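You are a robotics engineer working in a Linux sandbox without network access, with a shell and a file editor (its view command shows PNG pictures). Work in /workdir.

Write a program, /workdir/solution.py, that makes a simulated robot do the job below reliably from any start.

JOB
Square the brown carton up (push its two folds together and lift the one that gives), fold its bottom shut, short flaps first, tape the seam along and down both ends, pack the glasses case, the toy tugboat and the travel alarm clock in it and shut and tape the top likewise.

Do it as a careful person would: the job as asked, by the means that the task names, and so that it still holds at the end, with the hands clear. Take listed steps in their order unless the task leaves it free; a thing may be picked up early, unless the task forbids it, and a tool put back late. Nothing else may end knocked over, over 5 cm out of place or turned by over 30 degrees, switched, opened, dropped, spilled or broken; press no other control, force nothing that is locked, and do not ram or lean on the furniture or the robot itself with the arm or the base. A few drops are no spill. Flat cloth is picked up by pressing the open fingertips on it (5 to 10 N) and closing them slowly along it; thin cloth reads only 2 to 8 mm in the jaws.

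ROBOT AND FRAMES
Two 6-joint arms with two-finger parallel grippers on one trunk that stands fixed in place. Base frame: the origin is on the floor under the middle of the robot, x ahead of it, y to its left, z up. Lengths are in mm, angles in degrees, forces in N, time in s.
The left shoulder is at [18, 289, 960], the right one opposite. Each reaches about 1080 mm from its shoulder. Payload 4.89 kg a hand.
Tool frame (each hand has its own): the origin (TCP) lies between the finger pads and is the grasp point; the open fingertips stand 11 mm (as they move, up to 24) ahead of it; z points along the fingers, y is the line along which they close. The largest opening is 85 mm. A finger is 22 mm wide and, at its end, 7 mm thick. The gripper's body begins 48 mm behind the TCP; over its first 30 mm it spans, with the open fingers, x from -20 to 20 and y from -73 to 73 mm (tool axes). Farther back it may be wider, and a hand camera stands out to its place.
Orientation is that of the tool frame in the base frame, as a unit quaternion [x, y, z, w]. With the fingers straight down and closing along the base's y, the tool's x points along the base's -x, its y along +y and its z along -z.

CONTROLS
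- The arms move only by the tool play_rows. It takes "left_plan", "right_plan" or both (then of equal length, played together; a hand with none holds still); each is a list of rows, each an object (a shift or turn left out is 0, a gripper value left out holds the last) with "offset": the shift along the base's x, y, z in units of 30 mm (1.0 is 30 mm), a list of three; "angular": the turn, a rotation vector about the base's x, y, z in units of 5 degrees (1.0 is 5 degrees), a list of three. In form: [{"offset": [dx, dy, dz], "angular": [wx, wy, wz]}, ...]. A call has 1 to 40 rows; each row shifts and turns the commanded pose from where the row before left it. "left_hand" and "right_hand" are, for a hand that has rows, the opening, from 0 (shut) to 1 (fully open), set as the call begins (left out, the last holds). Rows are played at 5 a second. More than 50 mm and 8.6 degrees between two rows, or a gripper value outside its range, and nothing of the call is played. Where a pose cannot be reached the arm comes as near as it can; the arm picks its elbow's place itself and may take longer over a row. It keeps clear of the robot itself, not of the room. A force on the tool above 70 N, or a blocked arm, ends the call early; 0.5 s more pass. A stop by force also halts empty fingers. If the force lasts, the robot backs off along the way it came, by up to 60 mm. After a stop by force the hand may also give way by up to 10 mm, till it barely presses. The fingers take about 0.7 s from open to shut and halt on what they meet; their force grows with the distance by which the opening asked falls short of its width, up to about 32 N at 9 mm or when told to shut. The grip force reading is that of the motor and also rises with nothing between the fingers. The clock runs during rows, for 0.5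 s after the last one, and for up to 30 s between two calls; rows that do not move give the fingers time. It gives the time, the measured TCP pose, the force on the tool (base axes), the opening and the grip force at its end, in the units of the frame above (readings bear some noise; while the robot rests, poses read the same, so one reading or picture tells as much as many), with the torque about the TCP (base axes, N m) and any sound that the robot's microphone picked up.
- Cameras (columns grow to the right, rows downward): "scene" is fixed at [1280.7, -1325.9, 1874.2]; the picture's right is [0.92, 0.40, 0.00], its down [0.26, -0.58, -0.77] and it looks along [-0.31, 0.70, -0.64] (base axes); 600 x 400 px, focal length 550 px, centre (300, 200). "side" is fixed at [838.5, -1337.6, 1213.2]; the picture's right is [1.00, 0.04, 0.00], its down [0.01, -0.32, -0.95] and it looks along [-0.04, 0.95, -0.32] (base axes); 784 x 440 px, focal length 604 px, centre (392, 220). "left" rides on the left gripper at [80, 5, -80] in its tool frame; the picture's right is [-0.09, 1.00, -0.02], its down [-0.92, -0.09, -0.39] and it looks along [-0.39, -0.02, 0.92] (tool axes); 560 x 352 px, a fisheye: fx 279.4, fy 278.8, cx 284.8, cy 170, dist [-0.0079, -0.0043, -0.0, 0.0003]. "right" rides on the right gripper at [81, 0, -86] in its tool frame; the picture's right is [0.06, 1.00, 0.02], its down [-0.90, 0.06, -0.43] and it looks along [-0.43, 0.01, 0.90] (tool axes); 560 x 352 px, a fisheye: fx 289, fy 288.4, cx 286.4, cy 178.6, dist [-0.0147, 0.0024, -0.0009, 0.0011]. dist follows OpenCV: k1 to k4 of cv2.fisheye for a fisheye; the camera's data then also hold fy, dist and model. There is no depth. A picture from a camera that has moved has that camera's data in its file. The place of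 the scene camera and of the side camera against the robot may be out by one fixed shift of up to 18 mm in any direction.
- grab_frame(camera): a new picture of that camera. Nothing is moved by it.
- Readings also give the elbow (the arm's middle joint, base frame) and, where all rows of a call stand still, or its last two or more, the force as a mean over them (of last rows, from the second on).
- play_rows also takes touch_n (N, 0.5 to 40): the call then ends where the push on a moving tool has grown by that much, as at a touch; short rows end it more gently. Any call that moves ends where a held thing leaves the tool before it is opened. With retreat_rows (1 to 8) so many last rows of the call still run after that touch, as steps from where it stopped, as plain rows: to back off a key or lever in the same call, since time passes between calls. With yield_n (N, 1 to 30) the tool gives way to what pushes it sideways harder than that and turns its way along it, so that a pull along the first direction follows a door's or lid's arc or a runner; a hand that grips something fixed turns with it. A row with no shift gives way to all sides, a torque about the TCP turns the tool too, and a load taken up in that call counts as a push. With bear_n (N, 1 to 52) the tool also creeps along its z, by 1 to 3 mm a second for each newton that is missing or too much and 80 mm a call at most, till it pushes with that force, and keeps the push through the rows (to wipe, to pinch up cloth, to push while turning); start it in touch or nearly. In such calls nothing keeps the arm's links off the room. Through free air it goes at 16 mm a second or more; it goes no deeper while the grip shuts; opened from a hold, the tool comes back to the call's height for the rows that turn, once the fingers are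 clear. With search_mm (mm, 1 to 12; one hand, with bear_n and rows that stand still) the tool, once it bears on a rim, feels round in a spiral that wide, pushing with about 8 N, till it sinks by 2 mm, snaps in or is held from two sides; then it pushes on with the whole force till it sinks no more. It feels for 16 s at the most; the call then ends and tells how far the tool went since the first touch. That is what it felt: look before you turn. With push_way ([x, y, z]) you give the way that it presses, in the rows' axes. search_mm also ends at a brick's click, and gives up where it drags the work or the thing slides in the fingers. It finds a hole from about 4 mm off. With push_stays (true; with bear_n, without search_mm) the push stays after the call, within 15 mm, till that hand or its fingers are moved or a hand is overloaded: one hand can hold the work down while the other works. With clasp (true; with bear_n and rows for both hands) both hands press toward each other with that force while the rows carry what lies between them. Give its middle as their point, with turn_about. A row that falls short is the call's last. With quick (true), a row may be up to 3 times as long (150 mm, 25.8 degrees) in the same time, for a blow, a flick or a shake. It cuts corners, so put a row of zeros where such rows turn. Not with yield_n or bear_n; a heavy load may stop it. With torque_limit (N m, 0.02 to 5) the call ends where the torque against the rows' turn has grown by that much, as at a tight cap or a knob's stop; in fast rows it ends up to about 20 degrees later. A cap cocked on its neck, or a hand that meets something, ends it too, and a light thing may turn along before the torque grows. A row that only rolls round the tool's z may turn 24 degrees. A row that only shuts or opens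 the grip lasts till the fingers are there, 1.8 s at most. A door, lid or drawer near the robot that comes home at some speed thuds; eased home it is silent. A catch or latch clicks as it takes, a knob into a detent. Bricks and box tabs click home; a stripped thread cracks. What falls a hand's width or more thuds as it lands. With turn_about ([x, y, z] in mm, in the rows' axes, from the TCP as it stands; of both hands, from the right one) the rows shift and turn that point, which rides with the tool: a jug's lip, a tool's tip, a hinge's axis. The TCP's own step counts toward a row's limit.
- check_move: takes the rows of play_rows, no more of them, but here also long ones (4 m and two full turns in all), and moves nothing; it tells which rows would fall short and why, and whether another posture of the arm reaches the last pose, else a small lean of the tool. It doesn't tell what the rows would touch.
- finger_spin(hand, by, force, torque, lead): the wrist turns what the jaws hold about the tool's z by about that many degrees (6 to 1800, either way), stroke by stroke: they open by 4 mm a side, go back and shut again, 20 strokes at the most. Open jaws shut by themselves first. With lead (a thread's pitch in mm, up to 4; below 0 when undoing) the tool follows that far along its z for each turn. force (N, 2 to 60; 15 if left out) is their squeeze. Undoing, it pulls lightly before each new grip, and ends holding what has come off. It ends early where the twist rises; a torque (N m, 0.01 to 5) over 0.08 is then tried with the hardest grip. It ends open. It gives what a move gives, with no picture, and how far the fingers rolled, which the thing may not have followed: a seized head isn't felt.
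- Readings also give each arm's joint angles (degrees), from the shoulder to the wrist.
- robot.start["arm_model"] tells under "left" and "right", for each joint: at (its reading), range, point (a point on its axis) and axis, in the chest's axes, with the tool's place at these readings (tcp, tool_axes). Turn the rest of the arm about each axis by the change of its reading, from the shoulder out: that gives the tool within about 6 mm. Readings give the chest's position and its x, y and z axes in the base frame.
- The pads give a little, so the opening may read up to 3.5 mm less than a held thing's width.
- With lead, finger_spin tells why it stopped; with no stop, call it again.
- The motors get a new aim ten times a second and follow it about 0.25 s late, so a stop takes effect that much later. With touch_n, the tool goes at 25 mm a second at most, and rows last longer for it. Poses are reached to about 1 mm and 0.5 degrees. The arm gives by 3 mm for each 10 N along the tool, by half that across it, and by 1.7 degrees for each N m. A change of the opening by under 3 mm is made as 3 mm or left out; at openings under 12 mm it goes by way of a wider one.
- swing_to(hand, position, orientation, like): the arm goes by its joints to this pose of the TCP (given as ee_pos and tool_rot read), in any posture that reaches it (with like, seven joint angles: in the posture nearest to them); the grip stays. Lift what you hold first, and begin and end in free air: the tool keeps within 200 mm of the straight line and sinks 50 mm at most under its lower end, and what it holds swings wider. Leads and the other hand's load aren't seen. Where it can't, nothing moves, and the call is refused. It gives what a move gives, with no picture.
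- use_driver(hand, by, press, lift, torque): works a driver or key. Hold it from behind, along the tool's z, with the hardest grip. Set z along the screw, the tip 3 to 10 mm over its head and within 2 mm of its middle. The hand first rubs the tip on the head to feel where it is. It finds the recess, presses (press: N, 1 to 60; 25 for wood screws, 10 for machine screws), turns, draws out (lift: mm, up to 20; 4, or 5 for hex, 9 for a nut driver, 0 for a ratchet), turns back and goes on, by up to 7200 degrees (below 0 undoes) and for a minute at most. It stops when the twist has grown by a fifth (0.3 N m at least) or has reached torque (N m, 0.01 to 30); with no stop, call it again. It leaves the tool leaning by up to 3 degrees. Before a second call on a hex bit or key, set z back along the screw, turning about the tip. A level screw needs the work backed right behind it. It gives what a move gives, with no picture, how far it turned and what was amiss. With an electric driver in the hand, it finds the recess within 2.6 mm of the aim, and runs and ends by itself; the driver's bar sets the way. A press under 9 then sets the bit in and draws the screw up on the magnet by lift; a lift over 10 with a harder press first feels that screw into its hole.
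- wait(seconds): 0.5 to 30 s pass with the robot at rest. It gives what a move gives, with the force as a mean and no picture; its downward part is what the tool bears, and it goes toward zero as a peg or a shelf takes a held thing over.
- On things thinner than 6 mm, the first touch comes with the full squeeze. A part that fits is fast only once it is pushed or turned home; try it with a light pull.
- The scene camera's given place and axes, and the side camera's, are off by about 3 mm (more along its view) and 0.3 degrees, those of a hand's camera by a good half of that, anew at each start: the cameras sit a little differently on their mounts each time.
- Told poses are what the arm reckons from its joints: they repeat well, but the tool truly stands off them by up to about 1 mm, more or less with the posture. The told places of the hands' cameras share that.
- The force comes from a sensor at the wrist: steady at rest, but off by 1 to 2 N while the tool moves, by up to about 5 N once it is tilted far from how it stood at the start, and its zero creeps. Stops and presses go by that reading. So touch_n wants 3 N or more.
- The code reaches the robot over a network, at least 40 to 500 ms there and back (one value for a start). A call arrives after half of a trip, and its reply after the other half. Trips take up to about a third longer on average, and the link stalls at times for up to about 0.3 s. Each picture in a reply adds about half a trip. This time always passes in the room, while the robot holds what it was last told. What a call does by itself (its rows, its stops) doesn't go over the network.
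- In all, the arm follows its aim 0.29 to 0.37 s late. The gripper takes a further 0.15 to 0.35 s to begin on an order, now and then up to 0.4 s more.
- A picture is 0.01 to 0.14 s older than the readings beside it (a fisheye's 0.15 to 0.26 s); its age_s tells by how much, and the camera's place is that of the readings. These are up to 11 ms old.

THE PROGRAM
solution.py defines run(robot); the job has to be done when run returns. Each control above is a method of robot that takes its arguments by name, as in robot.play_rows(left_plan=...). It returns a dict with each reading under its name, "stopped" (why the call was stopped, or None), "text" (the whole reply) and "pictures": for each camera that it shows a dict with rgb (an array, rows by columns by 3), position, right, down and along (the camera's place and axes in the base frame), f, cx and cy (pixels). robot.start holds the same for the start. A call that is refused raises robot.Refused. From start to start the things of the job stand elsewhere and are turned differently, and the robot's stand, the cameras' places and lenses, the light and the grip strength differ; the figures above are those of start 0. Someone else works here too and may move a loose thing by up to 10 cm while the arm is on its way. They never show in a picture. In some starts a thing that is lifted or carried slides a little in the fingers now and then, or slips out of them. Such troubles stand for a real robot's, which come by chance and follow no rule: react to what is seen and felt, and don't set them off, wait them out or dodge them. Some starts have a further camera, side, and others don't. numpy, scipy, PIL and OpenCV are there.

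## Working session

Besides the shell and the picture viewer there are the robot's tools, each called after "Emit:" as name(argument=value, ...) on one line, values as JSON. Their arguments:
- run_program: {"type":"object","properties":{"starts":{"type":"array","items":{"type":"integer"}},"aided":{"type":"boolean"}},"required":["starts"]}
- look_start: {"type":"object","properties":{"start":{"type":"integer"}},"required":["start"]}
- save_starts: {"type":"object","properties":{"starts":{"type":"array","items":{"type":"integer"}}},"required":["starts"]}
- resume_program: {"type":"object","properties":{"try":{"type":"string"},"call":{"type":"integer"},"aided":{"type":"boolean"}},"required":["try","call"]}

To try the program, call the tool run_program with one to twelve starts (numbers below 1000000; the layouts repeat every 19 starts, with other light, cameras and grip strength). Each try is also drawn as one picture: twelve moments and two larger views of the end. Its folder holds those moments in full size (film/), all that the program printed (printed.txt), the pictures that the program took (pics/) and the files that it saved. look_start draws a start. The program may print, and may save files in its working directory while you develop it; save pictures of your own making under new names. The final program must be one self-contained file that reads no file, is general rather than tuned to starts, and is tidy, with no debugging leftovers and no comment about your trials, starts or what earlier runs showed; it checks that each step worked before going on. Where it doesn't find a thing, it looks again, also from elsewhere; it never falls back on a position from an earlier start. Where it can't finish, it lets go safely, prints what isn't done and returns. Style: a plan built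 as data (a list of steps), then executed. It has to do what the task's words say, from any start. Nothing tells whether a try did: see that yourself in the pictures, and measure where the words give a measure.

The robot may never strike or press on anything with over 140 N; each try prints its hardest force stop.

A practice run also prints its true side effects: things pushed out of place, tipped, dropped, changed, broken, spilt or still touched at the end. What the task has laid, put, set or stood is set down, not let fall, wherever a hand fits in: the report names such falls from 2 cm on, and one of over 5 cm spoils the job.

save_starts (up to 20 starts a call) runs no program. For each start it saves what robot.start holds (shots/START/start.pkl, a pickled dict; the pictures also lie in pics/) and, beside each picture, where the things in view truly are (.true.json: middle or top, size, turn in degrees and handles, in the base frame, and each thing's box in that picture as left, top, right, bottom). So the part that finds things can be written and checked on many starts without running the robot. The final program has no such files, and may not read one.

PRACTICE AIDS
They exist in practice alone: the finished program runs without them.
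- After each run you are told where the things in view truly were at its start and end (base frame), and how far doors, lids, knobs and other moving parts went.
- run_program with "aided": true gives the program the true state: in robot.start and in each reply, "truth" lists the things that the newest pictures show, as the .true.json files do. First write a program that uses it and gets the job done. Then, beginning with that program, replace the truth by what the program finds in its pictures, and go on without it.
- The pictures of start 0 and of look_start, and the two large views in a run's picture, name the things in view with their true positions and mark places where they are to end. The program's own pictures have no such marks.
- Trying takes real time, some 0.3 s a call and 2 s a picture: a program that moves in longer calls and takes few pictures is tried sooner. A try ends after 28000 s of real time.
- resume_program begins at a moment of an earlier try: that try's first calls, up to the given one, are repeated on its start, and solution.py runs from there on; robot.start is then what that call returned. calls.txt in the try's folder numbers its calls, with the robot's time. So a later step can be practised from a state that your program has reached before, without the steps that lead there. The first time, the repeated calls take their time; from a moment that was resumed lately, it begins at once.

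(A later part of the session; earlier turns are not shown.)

```bash
cd /workdir && ls && ls src dev runs | head -120 && wc -l src/*
```

```text
cam.py
crop.py
data
dev
dry.py
gunpos.py
last.sh
mk.sh
mont.py
pics
pr.sh
runs
shots
solution.py
src
start0
tmp
dev:
col.py
col_stats.py
data.py
dbg.py
e1.py
e10.py
e11.py
e12.py
e13.py
e14.py
e15.py
e16.py
e17.py
e2.py
e3.py
e4.py
e5.py
e6.py
e7.py
e8.py
e9.py
fake.py
flap.py
g2.py
gun.py
kin.py
lib0.py
sq.py
st020.txt
top.py
turn.py
vis_test.py

runs:
002_start4
003_start4
004_start4
005_start4
006_start4
007_start4
009_start4
010_start4
011_start4
012_start4
013_start4
014_start4
015_start4
016_start4
017_start4
018_start4
019_start4
020_start4
021_start4
022_start4
023_start4
024_start4
025_start4
026_start4
027_start4
028_start4
029_start4
030_start4
031_start4
032_start4
033_start4
034_start7
035_start100
035_start101
035_start103
035_start104
035_start95
035_start96
035_start97
035_start98
035_start99
036_start105
036_start106
036_start107
036_start108
036_start109
036_start110
036_start111
036_start112
036_start113
037_start18
037_start9

src:
a_geometry.py
b_arm.py
c_motion.py
d_vision.py
e_world.py
   95 src/a_geometry.py
  149 src/b_arm.py
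  120 src/c_motion.py
  185 src/d_vision.py
  168 src/e_world.py
  717 total
```

```bash
cd /workdir && cat src/a_geometry.py src/b_arm.py
```

```text
"""Squares up a flat carton, tapes its bottom, packs three things into it and tapes its top.

Lengths are in mm, angles in degrees, forces in N. Poses are 4 x 4 matrices in the robot's base frame.
"""
import collections
import itertools
import math
import re

import cv2
import numpy as np
from scipy.optimize import minimize
from scipy.spatial.transform import Rotation


class Trouble(Exception):
    """A step could not be done, or its check failed."""


# ---------------------------------------------------------------- poses

X, Y, Z = np.eye(3)
HANDS = ('left', 'right')
OTHER = {'left': 'right', 'right': 'left'}


def sin(degrees):
    return np.sin(np.radians(degrees))


def cos(degrees):
    return np.cos(np.radians(degrees))


def unit(vector):
    return np.asarray(vector, float) / np.linalg.norm(vector)


def frame(origin=(0, 0, 0), axes=np.eye(3)):
    pose = np.eye(4)
    pose[:3, :3], pose[:3, 3] = axes, origin
    return pose


def turn(axis, degrees):
    return frame(axes=Rotation.from_rotvec(unit(axis) * math.radians(degrees)).as_matrix())


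def placed(x, y, z, yaw):
    return frame((x, y, z)) @ turn(Z, yaw)


def moved(pose, by):
    return frame(by) @ pose


def inv(pose):
    return np.linalg.inv(pose)


def apply(pose, points):
    return np.asarray(points, float) @ pose[:3, :3].T + pose[:3, 3]


def yaw_of(pose):
    return math.degrees(math.atan2(pose[1, 0], pose[0, 0]))


def wrap(degrees, period=360):
    return (degrees + period / 2) % period - period / 2


def distance(a, b):
    """How far two poses are apart, as a length and an angle."""
    return np.linalg.norm(a[:3, 3] - b[:3, 3]), math.degrees(Rotation.from_matrix(a[:3, :3].T @ b[:3, :3]).magnitude())


def between(a, b, count):
    """count poses on the straight way from a to b, b included."""
    spin = Rotation.from_matrix(b[:3, :3] @ a[:3, :3].T).as_rotvec()
    return [frame(a[:3, 3] + (b - a)[:3, 3] * t, Rotation.from_rotvec(spin * t).as_matrix() @ a[:3, :3])
            for t in np.arange(1, count + 1) / count]


def tool_at(point, back, camera, contact=(0, 0, 0)):
    """Tool pose with its point `contact` at `point`, the wrist toward `back` and the camera toward `camera`."""
    z = -unit(back)
    x = unit(camera - z * (camera @ z))
    return frame(point, np.column_stack([x, np.cross(z, x), z])) @ frame(-np.asarray(contact, float))


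def leaning(toward, degrees):
    return Z * cos(degrees) + toward * sin(degrees)


# ---------------------------------------------------------------- arm model

MIRROR = {'left': -1, 'right': 1}
LIMITS = np.array([[-120, 120], [-80, 108], [5, 161], [-62, 269], [12, 166], [-171, 171]], float)
UPPER_ARM, FOREARM, OFFSET, LINK, HAND = 425.0, 392.2, 134.0, 100.0, 242.0
STROKE = 85.0
BODY = [(frame((30, 0, 772)), np.array([140, 550, 25])), (frame((-80, 0, 1300)), np.array([30, 30, 600]))]
ROOT, MIDDLE, FAR_END, RIDING = slice(0, 11), slice(11, 24), slice(25, None), slice(35, None)
OWN_MARGIN = 22.0
NOTHING = np.zeros((0, 4))


def shoulder(hand):
    return np.array([60.0, -420.0 * MIRROR[hand], 960.0])


def skeleton(hand, q):
    """Lateral axis, elbow, two wrist centres and tool pose for joint angles q (..., 6)."""
    m = MIRROR[hand]
    q1, q2, q3, q4, q5, q6 = np.moveaxis(np.asarray(q, float)[..., None], -2, 0)
    ahead = cos(q1) * X + sin(m * q1) * Y
    lateral = m * np.cross(Z, ahead)
    elbow = shoulder(hand) + UPPER_ARM * (sin(q2) * ahead + cos(q2) * Z)
    wrist = elbow + FOREARM * (sin(q2 + q3) * ahead + cos(q2 + q3) * Z)
    pitch = q2 + q3 - q4
    link = cos(pitch) * ahead - sin(pitch) * Z
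    z = lateral * cos(q5) - (sin(pitch) * ahead + cos(pitch) * Z) * sin(q5)
    x = -link * cos(q6) - np.cross(z, link) * sin(m * q6)
    hub = wrist + OFFSET * lateral + LINK * link
    pose = np.zeros(z.shape[:-1] + (4, 4))
    pose[..., :3, :], pose[..., 3, 3] = np.stack([x, np.cross(z, x), z, hub + HAND * z], -1), 1
    return lateral, elbow, wrist, hub, pose


def joints_for(hand, poses):
    """Joint angles (elbow up) for tool poses; NaN where a pose is too far."""
    poses, m = np.asarray(poses), MIRROR[hand]
    x, z = poses[..., :3, 0], poses[..., :3, 2]
    d = poses[..., :3, 3] - HAND * z - shoulder(hand)
    with np.errstate(invalid='ignore'):
        r = np.sqrt(d[..., 0] ** 2 + d[..., 1] ** 2 - OFFSET ** 2)
        heading = np.arctan2(d[..., 1], d[..., 0]) - np.arctan2(m * OFFSET, r)
        ahead = np.stack([np.cos(heading), np.sin(heading), 0 * heading], -1)
        q5 = np.arccos(np.clip(m * (np.cross(Z, ahead) * z).sum(-1), -1, 1))
        pitch = np.arctan2(-(z * ahead).sum(-1), -z[..., 2])
        link = np.cos(pitch)[..., None] * ahead - np.sin(pitch)[..., None] * Z
        r, h = r - LINK * np.cos(pitch), d[..., 2] + LINK * np.sin(pitch)
        q3 = np.arccos((r ** 2 + h ** 2 - UPPER_ARM ** 2 - FOREARM ** 2) / (2 * UPPER_ARM * FOREARM))
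        q2 = np.arctan2(r, h) - np.arctan2(FOREARM * np.sin(q3), UPPER_ARM + FOREARM * np.cos(q3))
        q6 = m * np.arctan2((np.cross(x, link) * z).sum(-1), -(link * x).sum(-1))
        q = np.degrees(np.stack([m * heading, q2, q3, q2 + q3 - pitch, q5, q6], -1))
        q[..., 3] = (q[..., 3] + 76) % 360 - 76
    return q


def joint_room(q):
    """Degrees left to the nearest joint limit; negative where a pose can't be reached."""
    return np.nan_to_num(np.minimum(q - LIMITS[:, 0], LIMITS[:, 1] - q), nan=-99).min(-1)


def fingertip(opening):
    """How far the fingertips stand ahead of the TCP."""
    return float(np.interp(opening, [0, 29, 51, 68, 85], [24.5, 24, 21, 17, 11]))


def hand_balls(opening):
    """Spheres (x, y, z, radius) over the gripper and its camera, in the tool frame."""
    half, tip, knuckle = opening / 2, fingertip(opening), 44 + opening * 0.15
    finger = [(half + 3, tip - 10, 11), (half + 6, tip - 28, 14), (half + 12, tip - 46, 19),
              (knuckle, -55, 21), (knuckle - 4, -80, 21)]
    return np.array([(0, 0, -72, 28), (0, 0, -105, 40), (0, 0, -140, 41), (-36, 0, -102, 28), (82, 0, -98, 32),
                     (55, 0, -118, 22)] + [(0, side * y, z, r) for y, z, r in finger for side in (-1, 1)], float)


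def arm_balls(hand, q, riding):
    """Centres (..., n, 3) and radii of spheres along an arm and on what rides with its tool."""
    n, elbow, wrist, hub, pose = skeleton(hand, q)
    top, z, bend = shoulder(hand) + 0 * n, pose[..., :3, 2], wrist + OFFSET * n
    links = [(top - 110 * Z, top + 10 * Z, 3, 66), (top + 80 * n, top + 150 * n, 2, 66),
             (top + 138 * n, elbow + 138 * n, 8, 54), (elbow + 20 * n, elbow + 150 * n, 3, 64),
             (elbow + 7 * n, wrist + 7 * n, 9, 44), (wrist - 15 * n, bend, 4, 46),
             (bend - 0.15 * (hub - bend), hub, 3, 46), (hub - 20 * z, hub + 70 * z, 3, 45)]
    centres = np.stack([a + (b - a) * t for a, b, count, _ in links for t in np.linspace(0, 1, count)], -2)
    radii = [radius for _, _, count, radius in links for _ in range(count)]
    carried = pose[..., None, :3, 3] + riding[:, :3] @ np.swapaxes(pose[..., :3, :3], -1, -2)
    return np.concatenate([centres, carried], -2), np.concatenate([radii, riding[:, 3]])


def part(balls, which):
    return balls[0][..., which, :], balls[1][which]


def box_gap(balls, box):
    (centres, radii), (pose, half) = balls, box
    d = np.abs((centres - pose[:3, 3]) @ pose[:3, :3]) - half
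    return (np.linalg.norm(np.maximum(d, 0), axis=-1) + np.minimum(d.max(-1), 0) - radii).min(-1)


def ball_gap(one, two):
    a, b = one[0], two[0]
    square = (a * a).sum(-1)[..., :, None] + (b * b).sum(-1)[..., None, :] - 2 * a @ np.swapaxes(b, -1, -2)
    return (np.sqrt(np.maximum(square, 0)) - one[1][:, None] - two[1]).min((-1, -2))


def own_gap(balls):
    """Room between an arm's far end and the rest of the robot, less the margin its controller keeps."""
    end = part(balls, FAR_END)
    gaps = [ball_gap(end, part(balls, ROOT)), ball_gap(part(balls, RIDING), part(balls, MIDDLE))]
    return np.min(gaps + [box_gap(end, box) for box in BODY], 0) - OWN_MARGIN


def find_route(start, goal, is_free):
    """A short chain of joint postures from start to goal whose links are free (two random trees)."""
    def is_open(a, b):
        return is_free(np.linspace(a, b, int(np.abs((b - a) * weight).max() / 1.5) + 2))

    def climb(tree, k):
        return [tree[k][0]] + (climb(tree, tree[k][1]) if k else [])

    weight = np.array([1, 1, 0.7, 0.4, 0.35, 0.25])
    random = np.random.default_rng(0)
    low = np.maximum(np.minimum(start, goal) - 45, LIMITS[:, 0])
    high = np.minimum(np.maximum(start, goal) + 45, LIMITS[:, 1])
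    trees, chain = [[(start, 0)], [(goal, 0)]], [start, goal] if is_open(start, goal) else None
    for attempt in range(0 if chain else 2500):
        target, tips = random.uniform(low, high), []
        for tree in trees if attempt % 2 else trees[::-1]:
            k = int(np.argmin(np.linalg.norm((np.array([q for q, _ in tree]) - target) * weight, axis=1)))
            way = target - tree[k][0]
            if not tips:
                target = tree[k][0] + way * min(1, random.uniform(3, 20) / np.linalg.norm(way * weight))
            if is_open(tree[k][0], target):
                tree.append((target, k))
                tips.append(target)
            else:
                break
        if len(tips) == 2:
            chain = climb(trees[0], len(trees[0]) - 1)[::-1] + climb(trees[1], len(trees[1]) - 1)[1:]
            break
    if chain is None:
        return None
    for _ in range(60 if len(chain) > 2 else 0):
        i, j = sorted(random.choice(len(chain) - 1, 2, replace=False))
        a, b = (chain[k] + (chain[k + 1] - chain[k]) * random.random() for k in (i, j))
        if is_open(a, b):
            chain[i + 1:j + 1] = [a, b]
    return chain
```

```bash
cd /workdir && cat src/c_motion.py src/d_vision.py
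```

```text
# ---------------------------------------------------------------- moving the arms

class Arms:
    """Drives both arms, and keeps them clear of each other, the table and the boxes in `things`."""

    def __init__(self, robot):
        self.robot = robot
        self.reply = robot.wait(seconds=0.5)
        self.aim = {hand: self.pose(hand) for hand in HANDS}
        self.load = {hand: NOTHING for hand in HANDS}
        self.table = None
        self.things = {}

    def pose(self, hand):
        return frame(self.reply[hand + '_ee_pos'], Rotation.from_quat(self.reply[hand + '_tool_rot']).as_matrix())

    def joints(self, hand):
        return np.delete(np.array(self.reply[hand + '_joint angles'], float), 2)

    def opening(self, hand):
        return self.reply[hand + '_opening']

    def force(self, hand):
        return np.array(self.reply.get(hand + '_mean force') or self.reply[hand + '_contact_force'], float)

    def balls(self, hand, q=None, opening=None):
        riding = np.vstack([hand_balls(self.opening(hand) if opening is None else opening), self.load[hand]])
        return arm_balls(hand, self.joints(hand) if q is None else q, riding)

    def room_gap(self, balls, skip=()):
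        moving = part(balls, slice(8, None))
        gaps = [box_gap(moving, box) for name, box in self.things.items() if name not in skip]
        return np.min(gaps + [(moving[0][..., 2] - moving[1]).min(-1) - self.table], 0)

    def gap(self, hand, q, skip=(), opening=None):
        balls = self.balls(hand, q, opening)
        apart = ball_gap(balls, self.balls(OTHER[hand])) - OWN_MARGIN
        return np.min([own_gap(balls), apart, self.room_gap(balls, skip)], 0)

    def wait(self, seconds):
        self.reply = self.robot.wait(seconds=seconds)

    def play(self, ways, step=40, rest=2, grips=None, **options):
        """Moves hands together through their lists of poses. Returns whether a touch ended the move."""
        ways = {hand: way if isinstance(way, list) else [way] for hand, way in ways.items()}
        rows = {hand: [self.aim[hand]] for hand in ways}
        for goals in zip(*ways.values()):
            spans = [distance(rows[hand][-1], goal) for hand, goal in zip(ways, goals)]
            count = max(max(1, math.ceil(length / step), math.ceil(angle / min(8, step / 2))) for length, angle in spans)
            for hand, goal in zip(ways, goals):
                rows[hand] += between(rows[hand][-1], goal, count)
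        rows = {hand: poses[1:] + poses[-1:] * rest for hand, poses in rows.items()}
        while all(rows.values()):
            plans = {hand + '_plan': as_rows(self.aim[hand], poses[:40]) for hand, poses in rows.items()}
            openings = {hand + '_hand': width / STROKE for hand, width in (grips or {}).items()}
            self.reply = self.robot.play_rows(**plans, **openings, **options)
            stop, short = self.reply['stopped'] or '', re.search('.*out of reach.*', self.reply['text'])
            for hand, poses in rows.items():
                self.aim[hand] = self.pose(hand) if stop or short else poses[:40][-1]
            if short:
                raise Trouble(short.group())
            if 'held thing left' in stop:
                done = int(re.search(r'row (\d+)', stop).group(1)) - 1
                rows = {hand: between(self.aim[hand], poses[done], 3) + poses[done + 1:] for hand, poses in rows.items()}
            elif 'as much as was asked' in stop:
                return True
            elif stop:
                raise Trouble(stop)
            else:
                rows = {hand: poses[40:] for hand, poses in rows.items()}
        return False

    def shift(self, ways, **options):
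        return self.play({hand: moved(self.aim[hand], by) for hand, by in ways.items()}, **options)

    def press(self, hand, way, force, stiffness, zero=None, most=25):
        """Edges a hand along `way` until it pushes with about that force; returns the force felt."""
        zero, gone = self.force(hand) if zero is None else zero, 0
        for _ in range(16):
            felt = (zero - self.force(hand)) @ way
            if abs(felt - force) < 0.2 * force:
                return felt
            step = np.clip((force - felt) / stiffness, -5, 5)
            gone += step
            if gone > most:
                break
            self.shift({hand: step * way}, step=2.5, rest=3)
        raise Trouble('the %s hand does not feel what it should press on' % hand)

    def grip(self, hand, width):
        self.play({hand: self.aim[hand]}, rest=6, grips={hand: width})

    def travel(self, hand, goal, opening=None, skip=(), margin=25):
        """Takes one hand through free air to a pose; the other arm stays where it is."""
        start, end = self.joints(hand), joints_for(hand, goal)
        if joint_room(end) < 0:
            raise Trouble('the %s hand cannot reach %s' % (hand, goal[:3, 3].round()))
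        widest = max(self.opening(hand), opening or 0)
        ends = self.gap(hand, np.array([start, end]), skip, widest)
        if ends[1] < 0:
            raise Trouble('there is no room for the %s arm at %s' % (hand, goal[:3, 3].round()))

        def is_free(q):
            away = np.abs(q[:, None] - [start, end]).max(-1)
            return np.all(self.gap(hand, q, skip, widest) > np.minimum((ends - 2 + 0.6 * away).min(-1), margin))

        chain = find_route(start, end, is_free)
        if chain is None:
            raise Trouble('the %s arm finds no way to %s' % (hand, goal[:3, 3].round()))
        postures = [q for a, b in zip(chain, chain[1:]) for q in np.linspace(a, b, int(np.abs(b - a).max() / 4) + 2)[1:]]
        way = list(skeleton(hand, np.array(postures))[-1][:-1]) + [goal]
        self.play({hand: way}, step=45, grips=None if opening is None else {hand: opening})


def as_rows(start, poses):
    return [{'offset': ((b - a)[:3, 3] / 30).tolist(),
             'angular': (Rotation.from_matrix(b[:3, :3] @ a[:3, :3].T).as_rotvec(degrees=True) / 5).tolist()}
            for a, b in zip([start] + poses, poses)]




# ---------------------------------------------------------------- seeing

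AHEAD = (700, 0)


def prism(outline, low, high):
    return np.array([(x, y, z) for x, y in outline for z in (low, high)], float)


def block(*spans):
    return np.array(list(itertools.product(*spans)), float)


def circle(x, y, radius):
    return [(x + radius * cos(a), y + radius * sin(a)) for a in range(0, 360, 20)]


def corners(box):
    return apply(box[0], block(*[(-h, h) for h in box[1]]))


class Sight:
    """A hand camera's picture, cast onto a rectangle of a plane and divided into cells."""

    def __init__(self, shot, plane, half, cell=2.0):
        picture, (centres, radii) = shot
        self.plane, self.half, self.cell = plane, np.array(half[:2], float), cell
        self.eye = apply(inv(plane), picture['position'])
        u, v = np.meshgrid(*[np.arange(-h, h, cell, dtype=np.float32) for h in self.half])
        self.points = apply(plane, np.stack([u, v, 0 * u], -1))
        rays = self.points - picture['position']
        rays /= np.linalg.norm(rays, axis=-1, keepdims=True)
        x, y, z = (rays @ picture[axis] for axis in ('right', 'down', 'along'))
        angle = np.arctan2(np.hypot(x, y), z)
        scale = angle * np.polyval([*picture['dist'][::-1], 1], angle ** 2) / (np.hypot(x, y) + 1e-9)
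        column = np.float32(picture['cx'] - 0.5 + picture['f'] * scale * x)
        row = np.float32(picture['cy'] - 0.5 + picture['fy'] * scale * y)
        height, width = picture['rgb'].shape[:2]
        self.seen = (angle < 0.93) & (column > 1) & (column < width - 2) & (row > 1) & (row < height - 2)
        self.colour = np.log(cv2.remap(np.float32(picture['rgb']), column, row, cv2.INTER_LINEAR) + 4)
        toward = centres - picture['position']
        tangent = (toward ** 2).sum(-1) - radii ** 2
        behind = (rays[::3, ::3] @ toward[tangent > 0].T > np.sqrt(tangent[tangent > 0])).any(-1)
        self.seen &= cv2.resize(np.uint8(behind), self.seen.shape[::-1]) == 0

    def cast(self, points):
        """Outline, in cells, of a convex body as it appears on the plane."""
        local = apply(inv(self.plane), points) - self.eye
        flat = self.eye[:2] + local[:, :2] * (self.eye[2] / np.maximum(-local[:, 2:], 20))
        return cv2.convexHull(np.float32((flat + self.half) / self.cell))[:, 0]

    def covered(self, bodies):
        mask = np.zeros(self.seen.shape, np.uint8)
        for body in bodies:
            cv2.fillConvexPoly(mask, np.int32(self.cast(body).round()), 1)
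        return mask > 0

    def balance(self, where=True):
        """Takes the table's grey, as it appears in `where`, for neutral."""
        dull = self.seen & where & (np.ptp(self.colour, axis=-1) < 0.33)
        if dull.sum() > 200:
            grey = np.median(self.colour[dull], 0)
            near = dull & (np.ptp(self.colour - grey, axis=-1) < 0.12) & (np.abs(self.colour - grey)[..., 1] < 0.35)
            self.colour = self.colour - (np.median(self.colour[near], 0) if near.any() else grey)
        return self

    def shows(self, tint):
        """For each cell, from -1 (surely not of this tint) over 0 (unseen, or white) to 1 (surely so)."""
        r, g, b = np.moveaxis(self.colour, -1, 0)
        white = np.minimum(b - 0.35, 0.25 - np.abs(r - b))
        margin = {'blue': lambda: b - r - 0.22,
                  'red': lambda: np.minimum(r - 2 * g + b - 0.15, r - g - 0.33),
                  'yellow': lambda: np.minimum(g - b - 0.25, 2 * g - r - b - 0.2),
                  'brown': lambda: np.minimum(r - b - 0.2, 0.5 - r + g),
                  'white': lambda: white,
                  'light': lambda: np.maximum(r, g) - 0.35,
                  'grey': lambda: np.minimum(2 * (0.12 - np.ptp(self.colour, axis=-1)), 0.3 - g)}[tint]()
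        return np.float32(np.clip(margin / 0.1, np.clip(white / 0.1, -1, 0), 1) * self.seen)


def enclosed(sums, outline):
    """Sum of a map within a polygon, from the map's running sums along its rows."""
    edges = np.roll(outline, -1, 0) - outline
    along = outline[:, None] + edges[:, None] * np.linspace(0.0125, 0.9875, 40, dtype=np.float32)[:, None]
    values = cv2.remap(sums, np.minimum(along[..., 0] - 0.5, sums.shape[1] - 1), along[..., 1], cv2.INTER_LINEAR)
    return float(values.mean(1) @ edges[:, 1])


def fit(sights, tint, bodies, guesses, enough=0.6):
    """Moves convex bodies over the plane until they cover their tint best. Returns the pose and how well it fits."""
    def pose_of(p):
        return sights[0].plane @ placed(p[0], p[1], 0, math.degrees(p[2] / size))

    def cost(p):
        there = [apply(pose_of(p), body) for body in bodies]
        return -sum(enclosed(table, sight.cast(body)) for sight, table in zip(sights, sums) for body in there)

    def descend(p, reach, within):
        simplex = np.vstack([p, p + reach * np.eye(3)])
        return minimize(cost, p, method='Nelder-Mead', options={'initial_simplex': simplex, 'xatol': within, 'fatol': 1e9}).x

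    size = np.abs(np.vstack(bodies)[:, :2]).max()
    maps = [sight.shows(tint) for sight in sights]
    sums = [np.cumsum(values, 1) for values in maps]
    starts = sorted((np.array([x, y, math.radians(yaw) * size]) for x, y, yaw in guesses), key=cost)[:4]
    pose = pose_of(descend(min((descend(p, size / 5, 2) for p in starts), key=cost), 3, 0.1))
    inside, outside, rim = [], [], 0
    for sight, values in zip(sights, maps):
        mask, brush = np.uint8(sight.covered([apply(pose, body) for body in bodies])), np.ones((3, 3), np.uint8)
        inner = cv2.erode(mask, brush) > cv2.erode(mask, brush, iterations=3)
        outer = cv2.dilate(mask, brush, iterations=5) > cv2.dilate(mask, brush, iterations=2)
        inside += list(values[inner & (values != 0)] > 0)
        outside += list(values[outer & sight.seen] <= 0)
        rim = max(rim, np.count_nonzero(values[inner]) / max(inner.sum(), 1))
    return pose, np.mean(inside or 0) * np.mean(outside or 0) * min(1, rim / enough)


def search(sights, tint, bodies):
    """Tries the bodies on each patch of their tint that has about the right size; returns the best fit."""
    points = np.vstack(bodies)
    middle = (points.min(0) + points.max(0)) / 2
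    footprint = sum(cv2.contourArea(cv2.convexHull(np.float32(body[:, :2]))) for body in bodies)
    spots = []
    for sight in sights:
        solid = cv2.morphologyEx(np.uint8(sight.shows(tint) > 0), cv2.MORPH_OPEN, np.ones((3, 3), np.uint8))
        _, _, stats, centres = cv2.connectedComponentsWithStats(solid)
        for area, centre in zip(stats[1:, 4] * sight.cell ** 2, centres[1:] * sight.cell - sight.half):
            spot = centre + (sight.eye[:2] - centre) * middle[2] / sight.eye[2]
            if 0.15 < area / footprint < 6 and all(np.linalg.norm(spot - other) > 25 for other in spots):
                spots.append(spot)
    fits = [fit(sights, tint, bodies, [(*(spot - apply(turn(Z, yaw), middle)[:2]), yaw) for yaw in range(0, 360, 20)])
            for spot in spots]
    return max(fits, key=lambda found: found[1], default=(None, 0))


def table_level(shots):
    """Height of the level plane on which two pictures agree best."""
    def agreement(z):
        sights = [Sight(shot, frame((*AHEAD, z)), (300, 400), 5) for shot in shots]
        one, two = (np.tanh(30 * (cv2.GaussianBlur(sight.colour, (0, 0), 1) - cv2.GaussianBlur(sight.colour, (0, 0), 2)).sum(-1))
                    for sight in sights)
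        both = cv2.erode(np.uint8(sights[0].seen & sights[1].seen), np.ones((9, 9), np.uint8)) > 0
        return (one * two)[both].sum() / math.sqrt((one ** 2)[both].sum() * (two ** 2)[both].sum() + 1e-9)

    rough = max(range(620, 840, 15), key=agreement)
    return float(max(range(rough - 10, rough + 11, 2), key=agreement))


def table_outline(shots, level):
    """Pose and half sizes of the rectangle that holds the table's grey and has sharp edges."""
    def best_run(values):
        sums = np.concatenate([[0], np.cumsum(values)])
        end = int(np.argmax(sums - np.minimum.accumulate(sums)))
        return slice(int(np.argmin(sums[:end + 1])), end)

    def sharpest(grey, sharp, at, inward):
        return max(((sharp[k] @ (grey[k + 3 * inward] > 0), k) for k in range(at - 5 * inward, at + 28 * inward, inward)
                    if 3 <= k < 397), default=(0, at))

    def rectangle(yaw):
        grey, sharp = (cv2.warpAffine(m, cv2.getRotationMatrix2D((200, 200), yaw, 1), (400, 400)) for m in (votes, edges))
        rows = slice(170, 230)
        for _ in range(4):
            columns = best_run(grey[rows].sum(0))
            rows = best_run(grey[:, columns].sum(1))
        strength, sides = np.array([sharpest(grey[rows].T, sharp[rows].T, columns.start, 1),
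                                    sharpest(grey[:, columns], sharp[:, columns], rows.start, 1),
                                    sharpest(grey[rows].T, sharp[rows].T, columns.stop, -1),
                                    sharpest(grey[:, columns], sharp[:, columns], rows.stop, -1)]).T
        low, high = (sides.reshape(2, 2) - 200) * 5
        score = grey[rows, columns].sum() + 3 * strength.sum()
        return score, plane @ turn(Z, yaw) @ frame((*(low + high) / 2, 0)), (high - low) / 2

    plane = frame((*AHEAD, level))
    sights = [Sight(shot, plane, (1000, 1000), 5) for shot in shots]
    for sight in sights:
        sight.seen &= ~sight.covered([corners(BODY[0])])
        sight.balance(np.linalg.norm(sight.points[..., :2] - AHEAD, axis=-1) < 250)
    agreed, seen = sum(sight.shows('grey') > 0 for sight in sights), sum(sight.seen * 1 for sight in sights)
    votes = np.float32(np.where(agreed > 0.6 * seen, np.minimum(seen, 2) / 2, np.where(seen > 0, -0.4, -0.05)))
    edges = np.float32(sum(np.tanh(8 * np.sqrt(np.square(np.gradient(sight.colour, axis=(0, 1))).sum((0, 3)))) * sight.seen
                           for sight in sights))
    return max((rectangle(yaw) for yaw in np.arange(0, 90, 0.5)), key=lambda found: found[0])[1:]
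```

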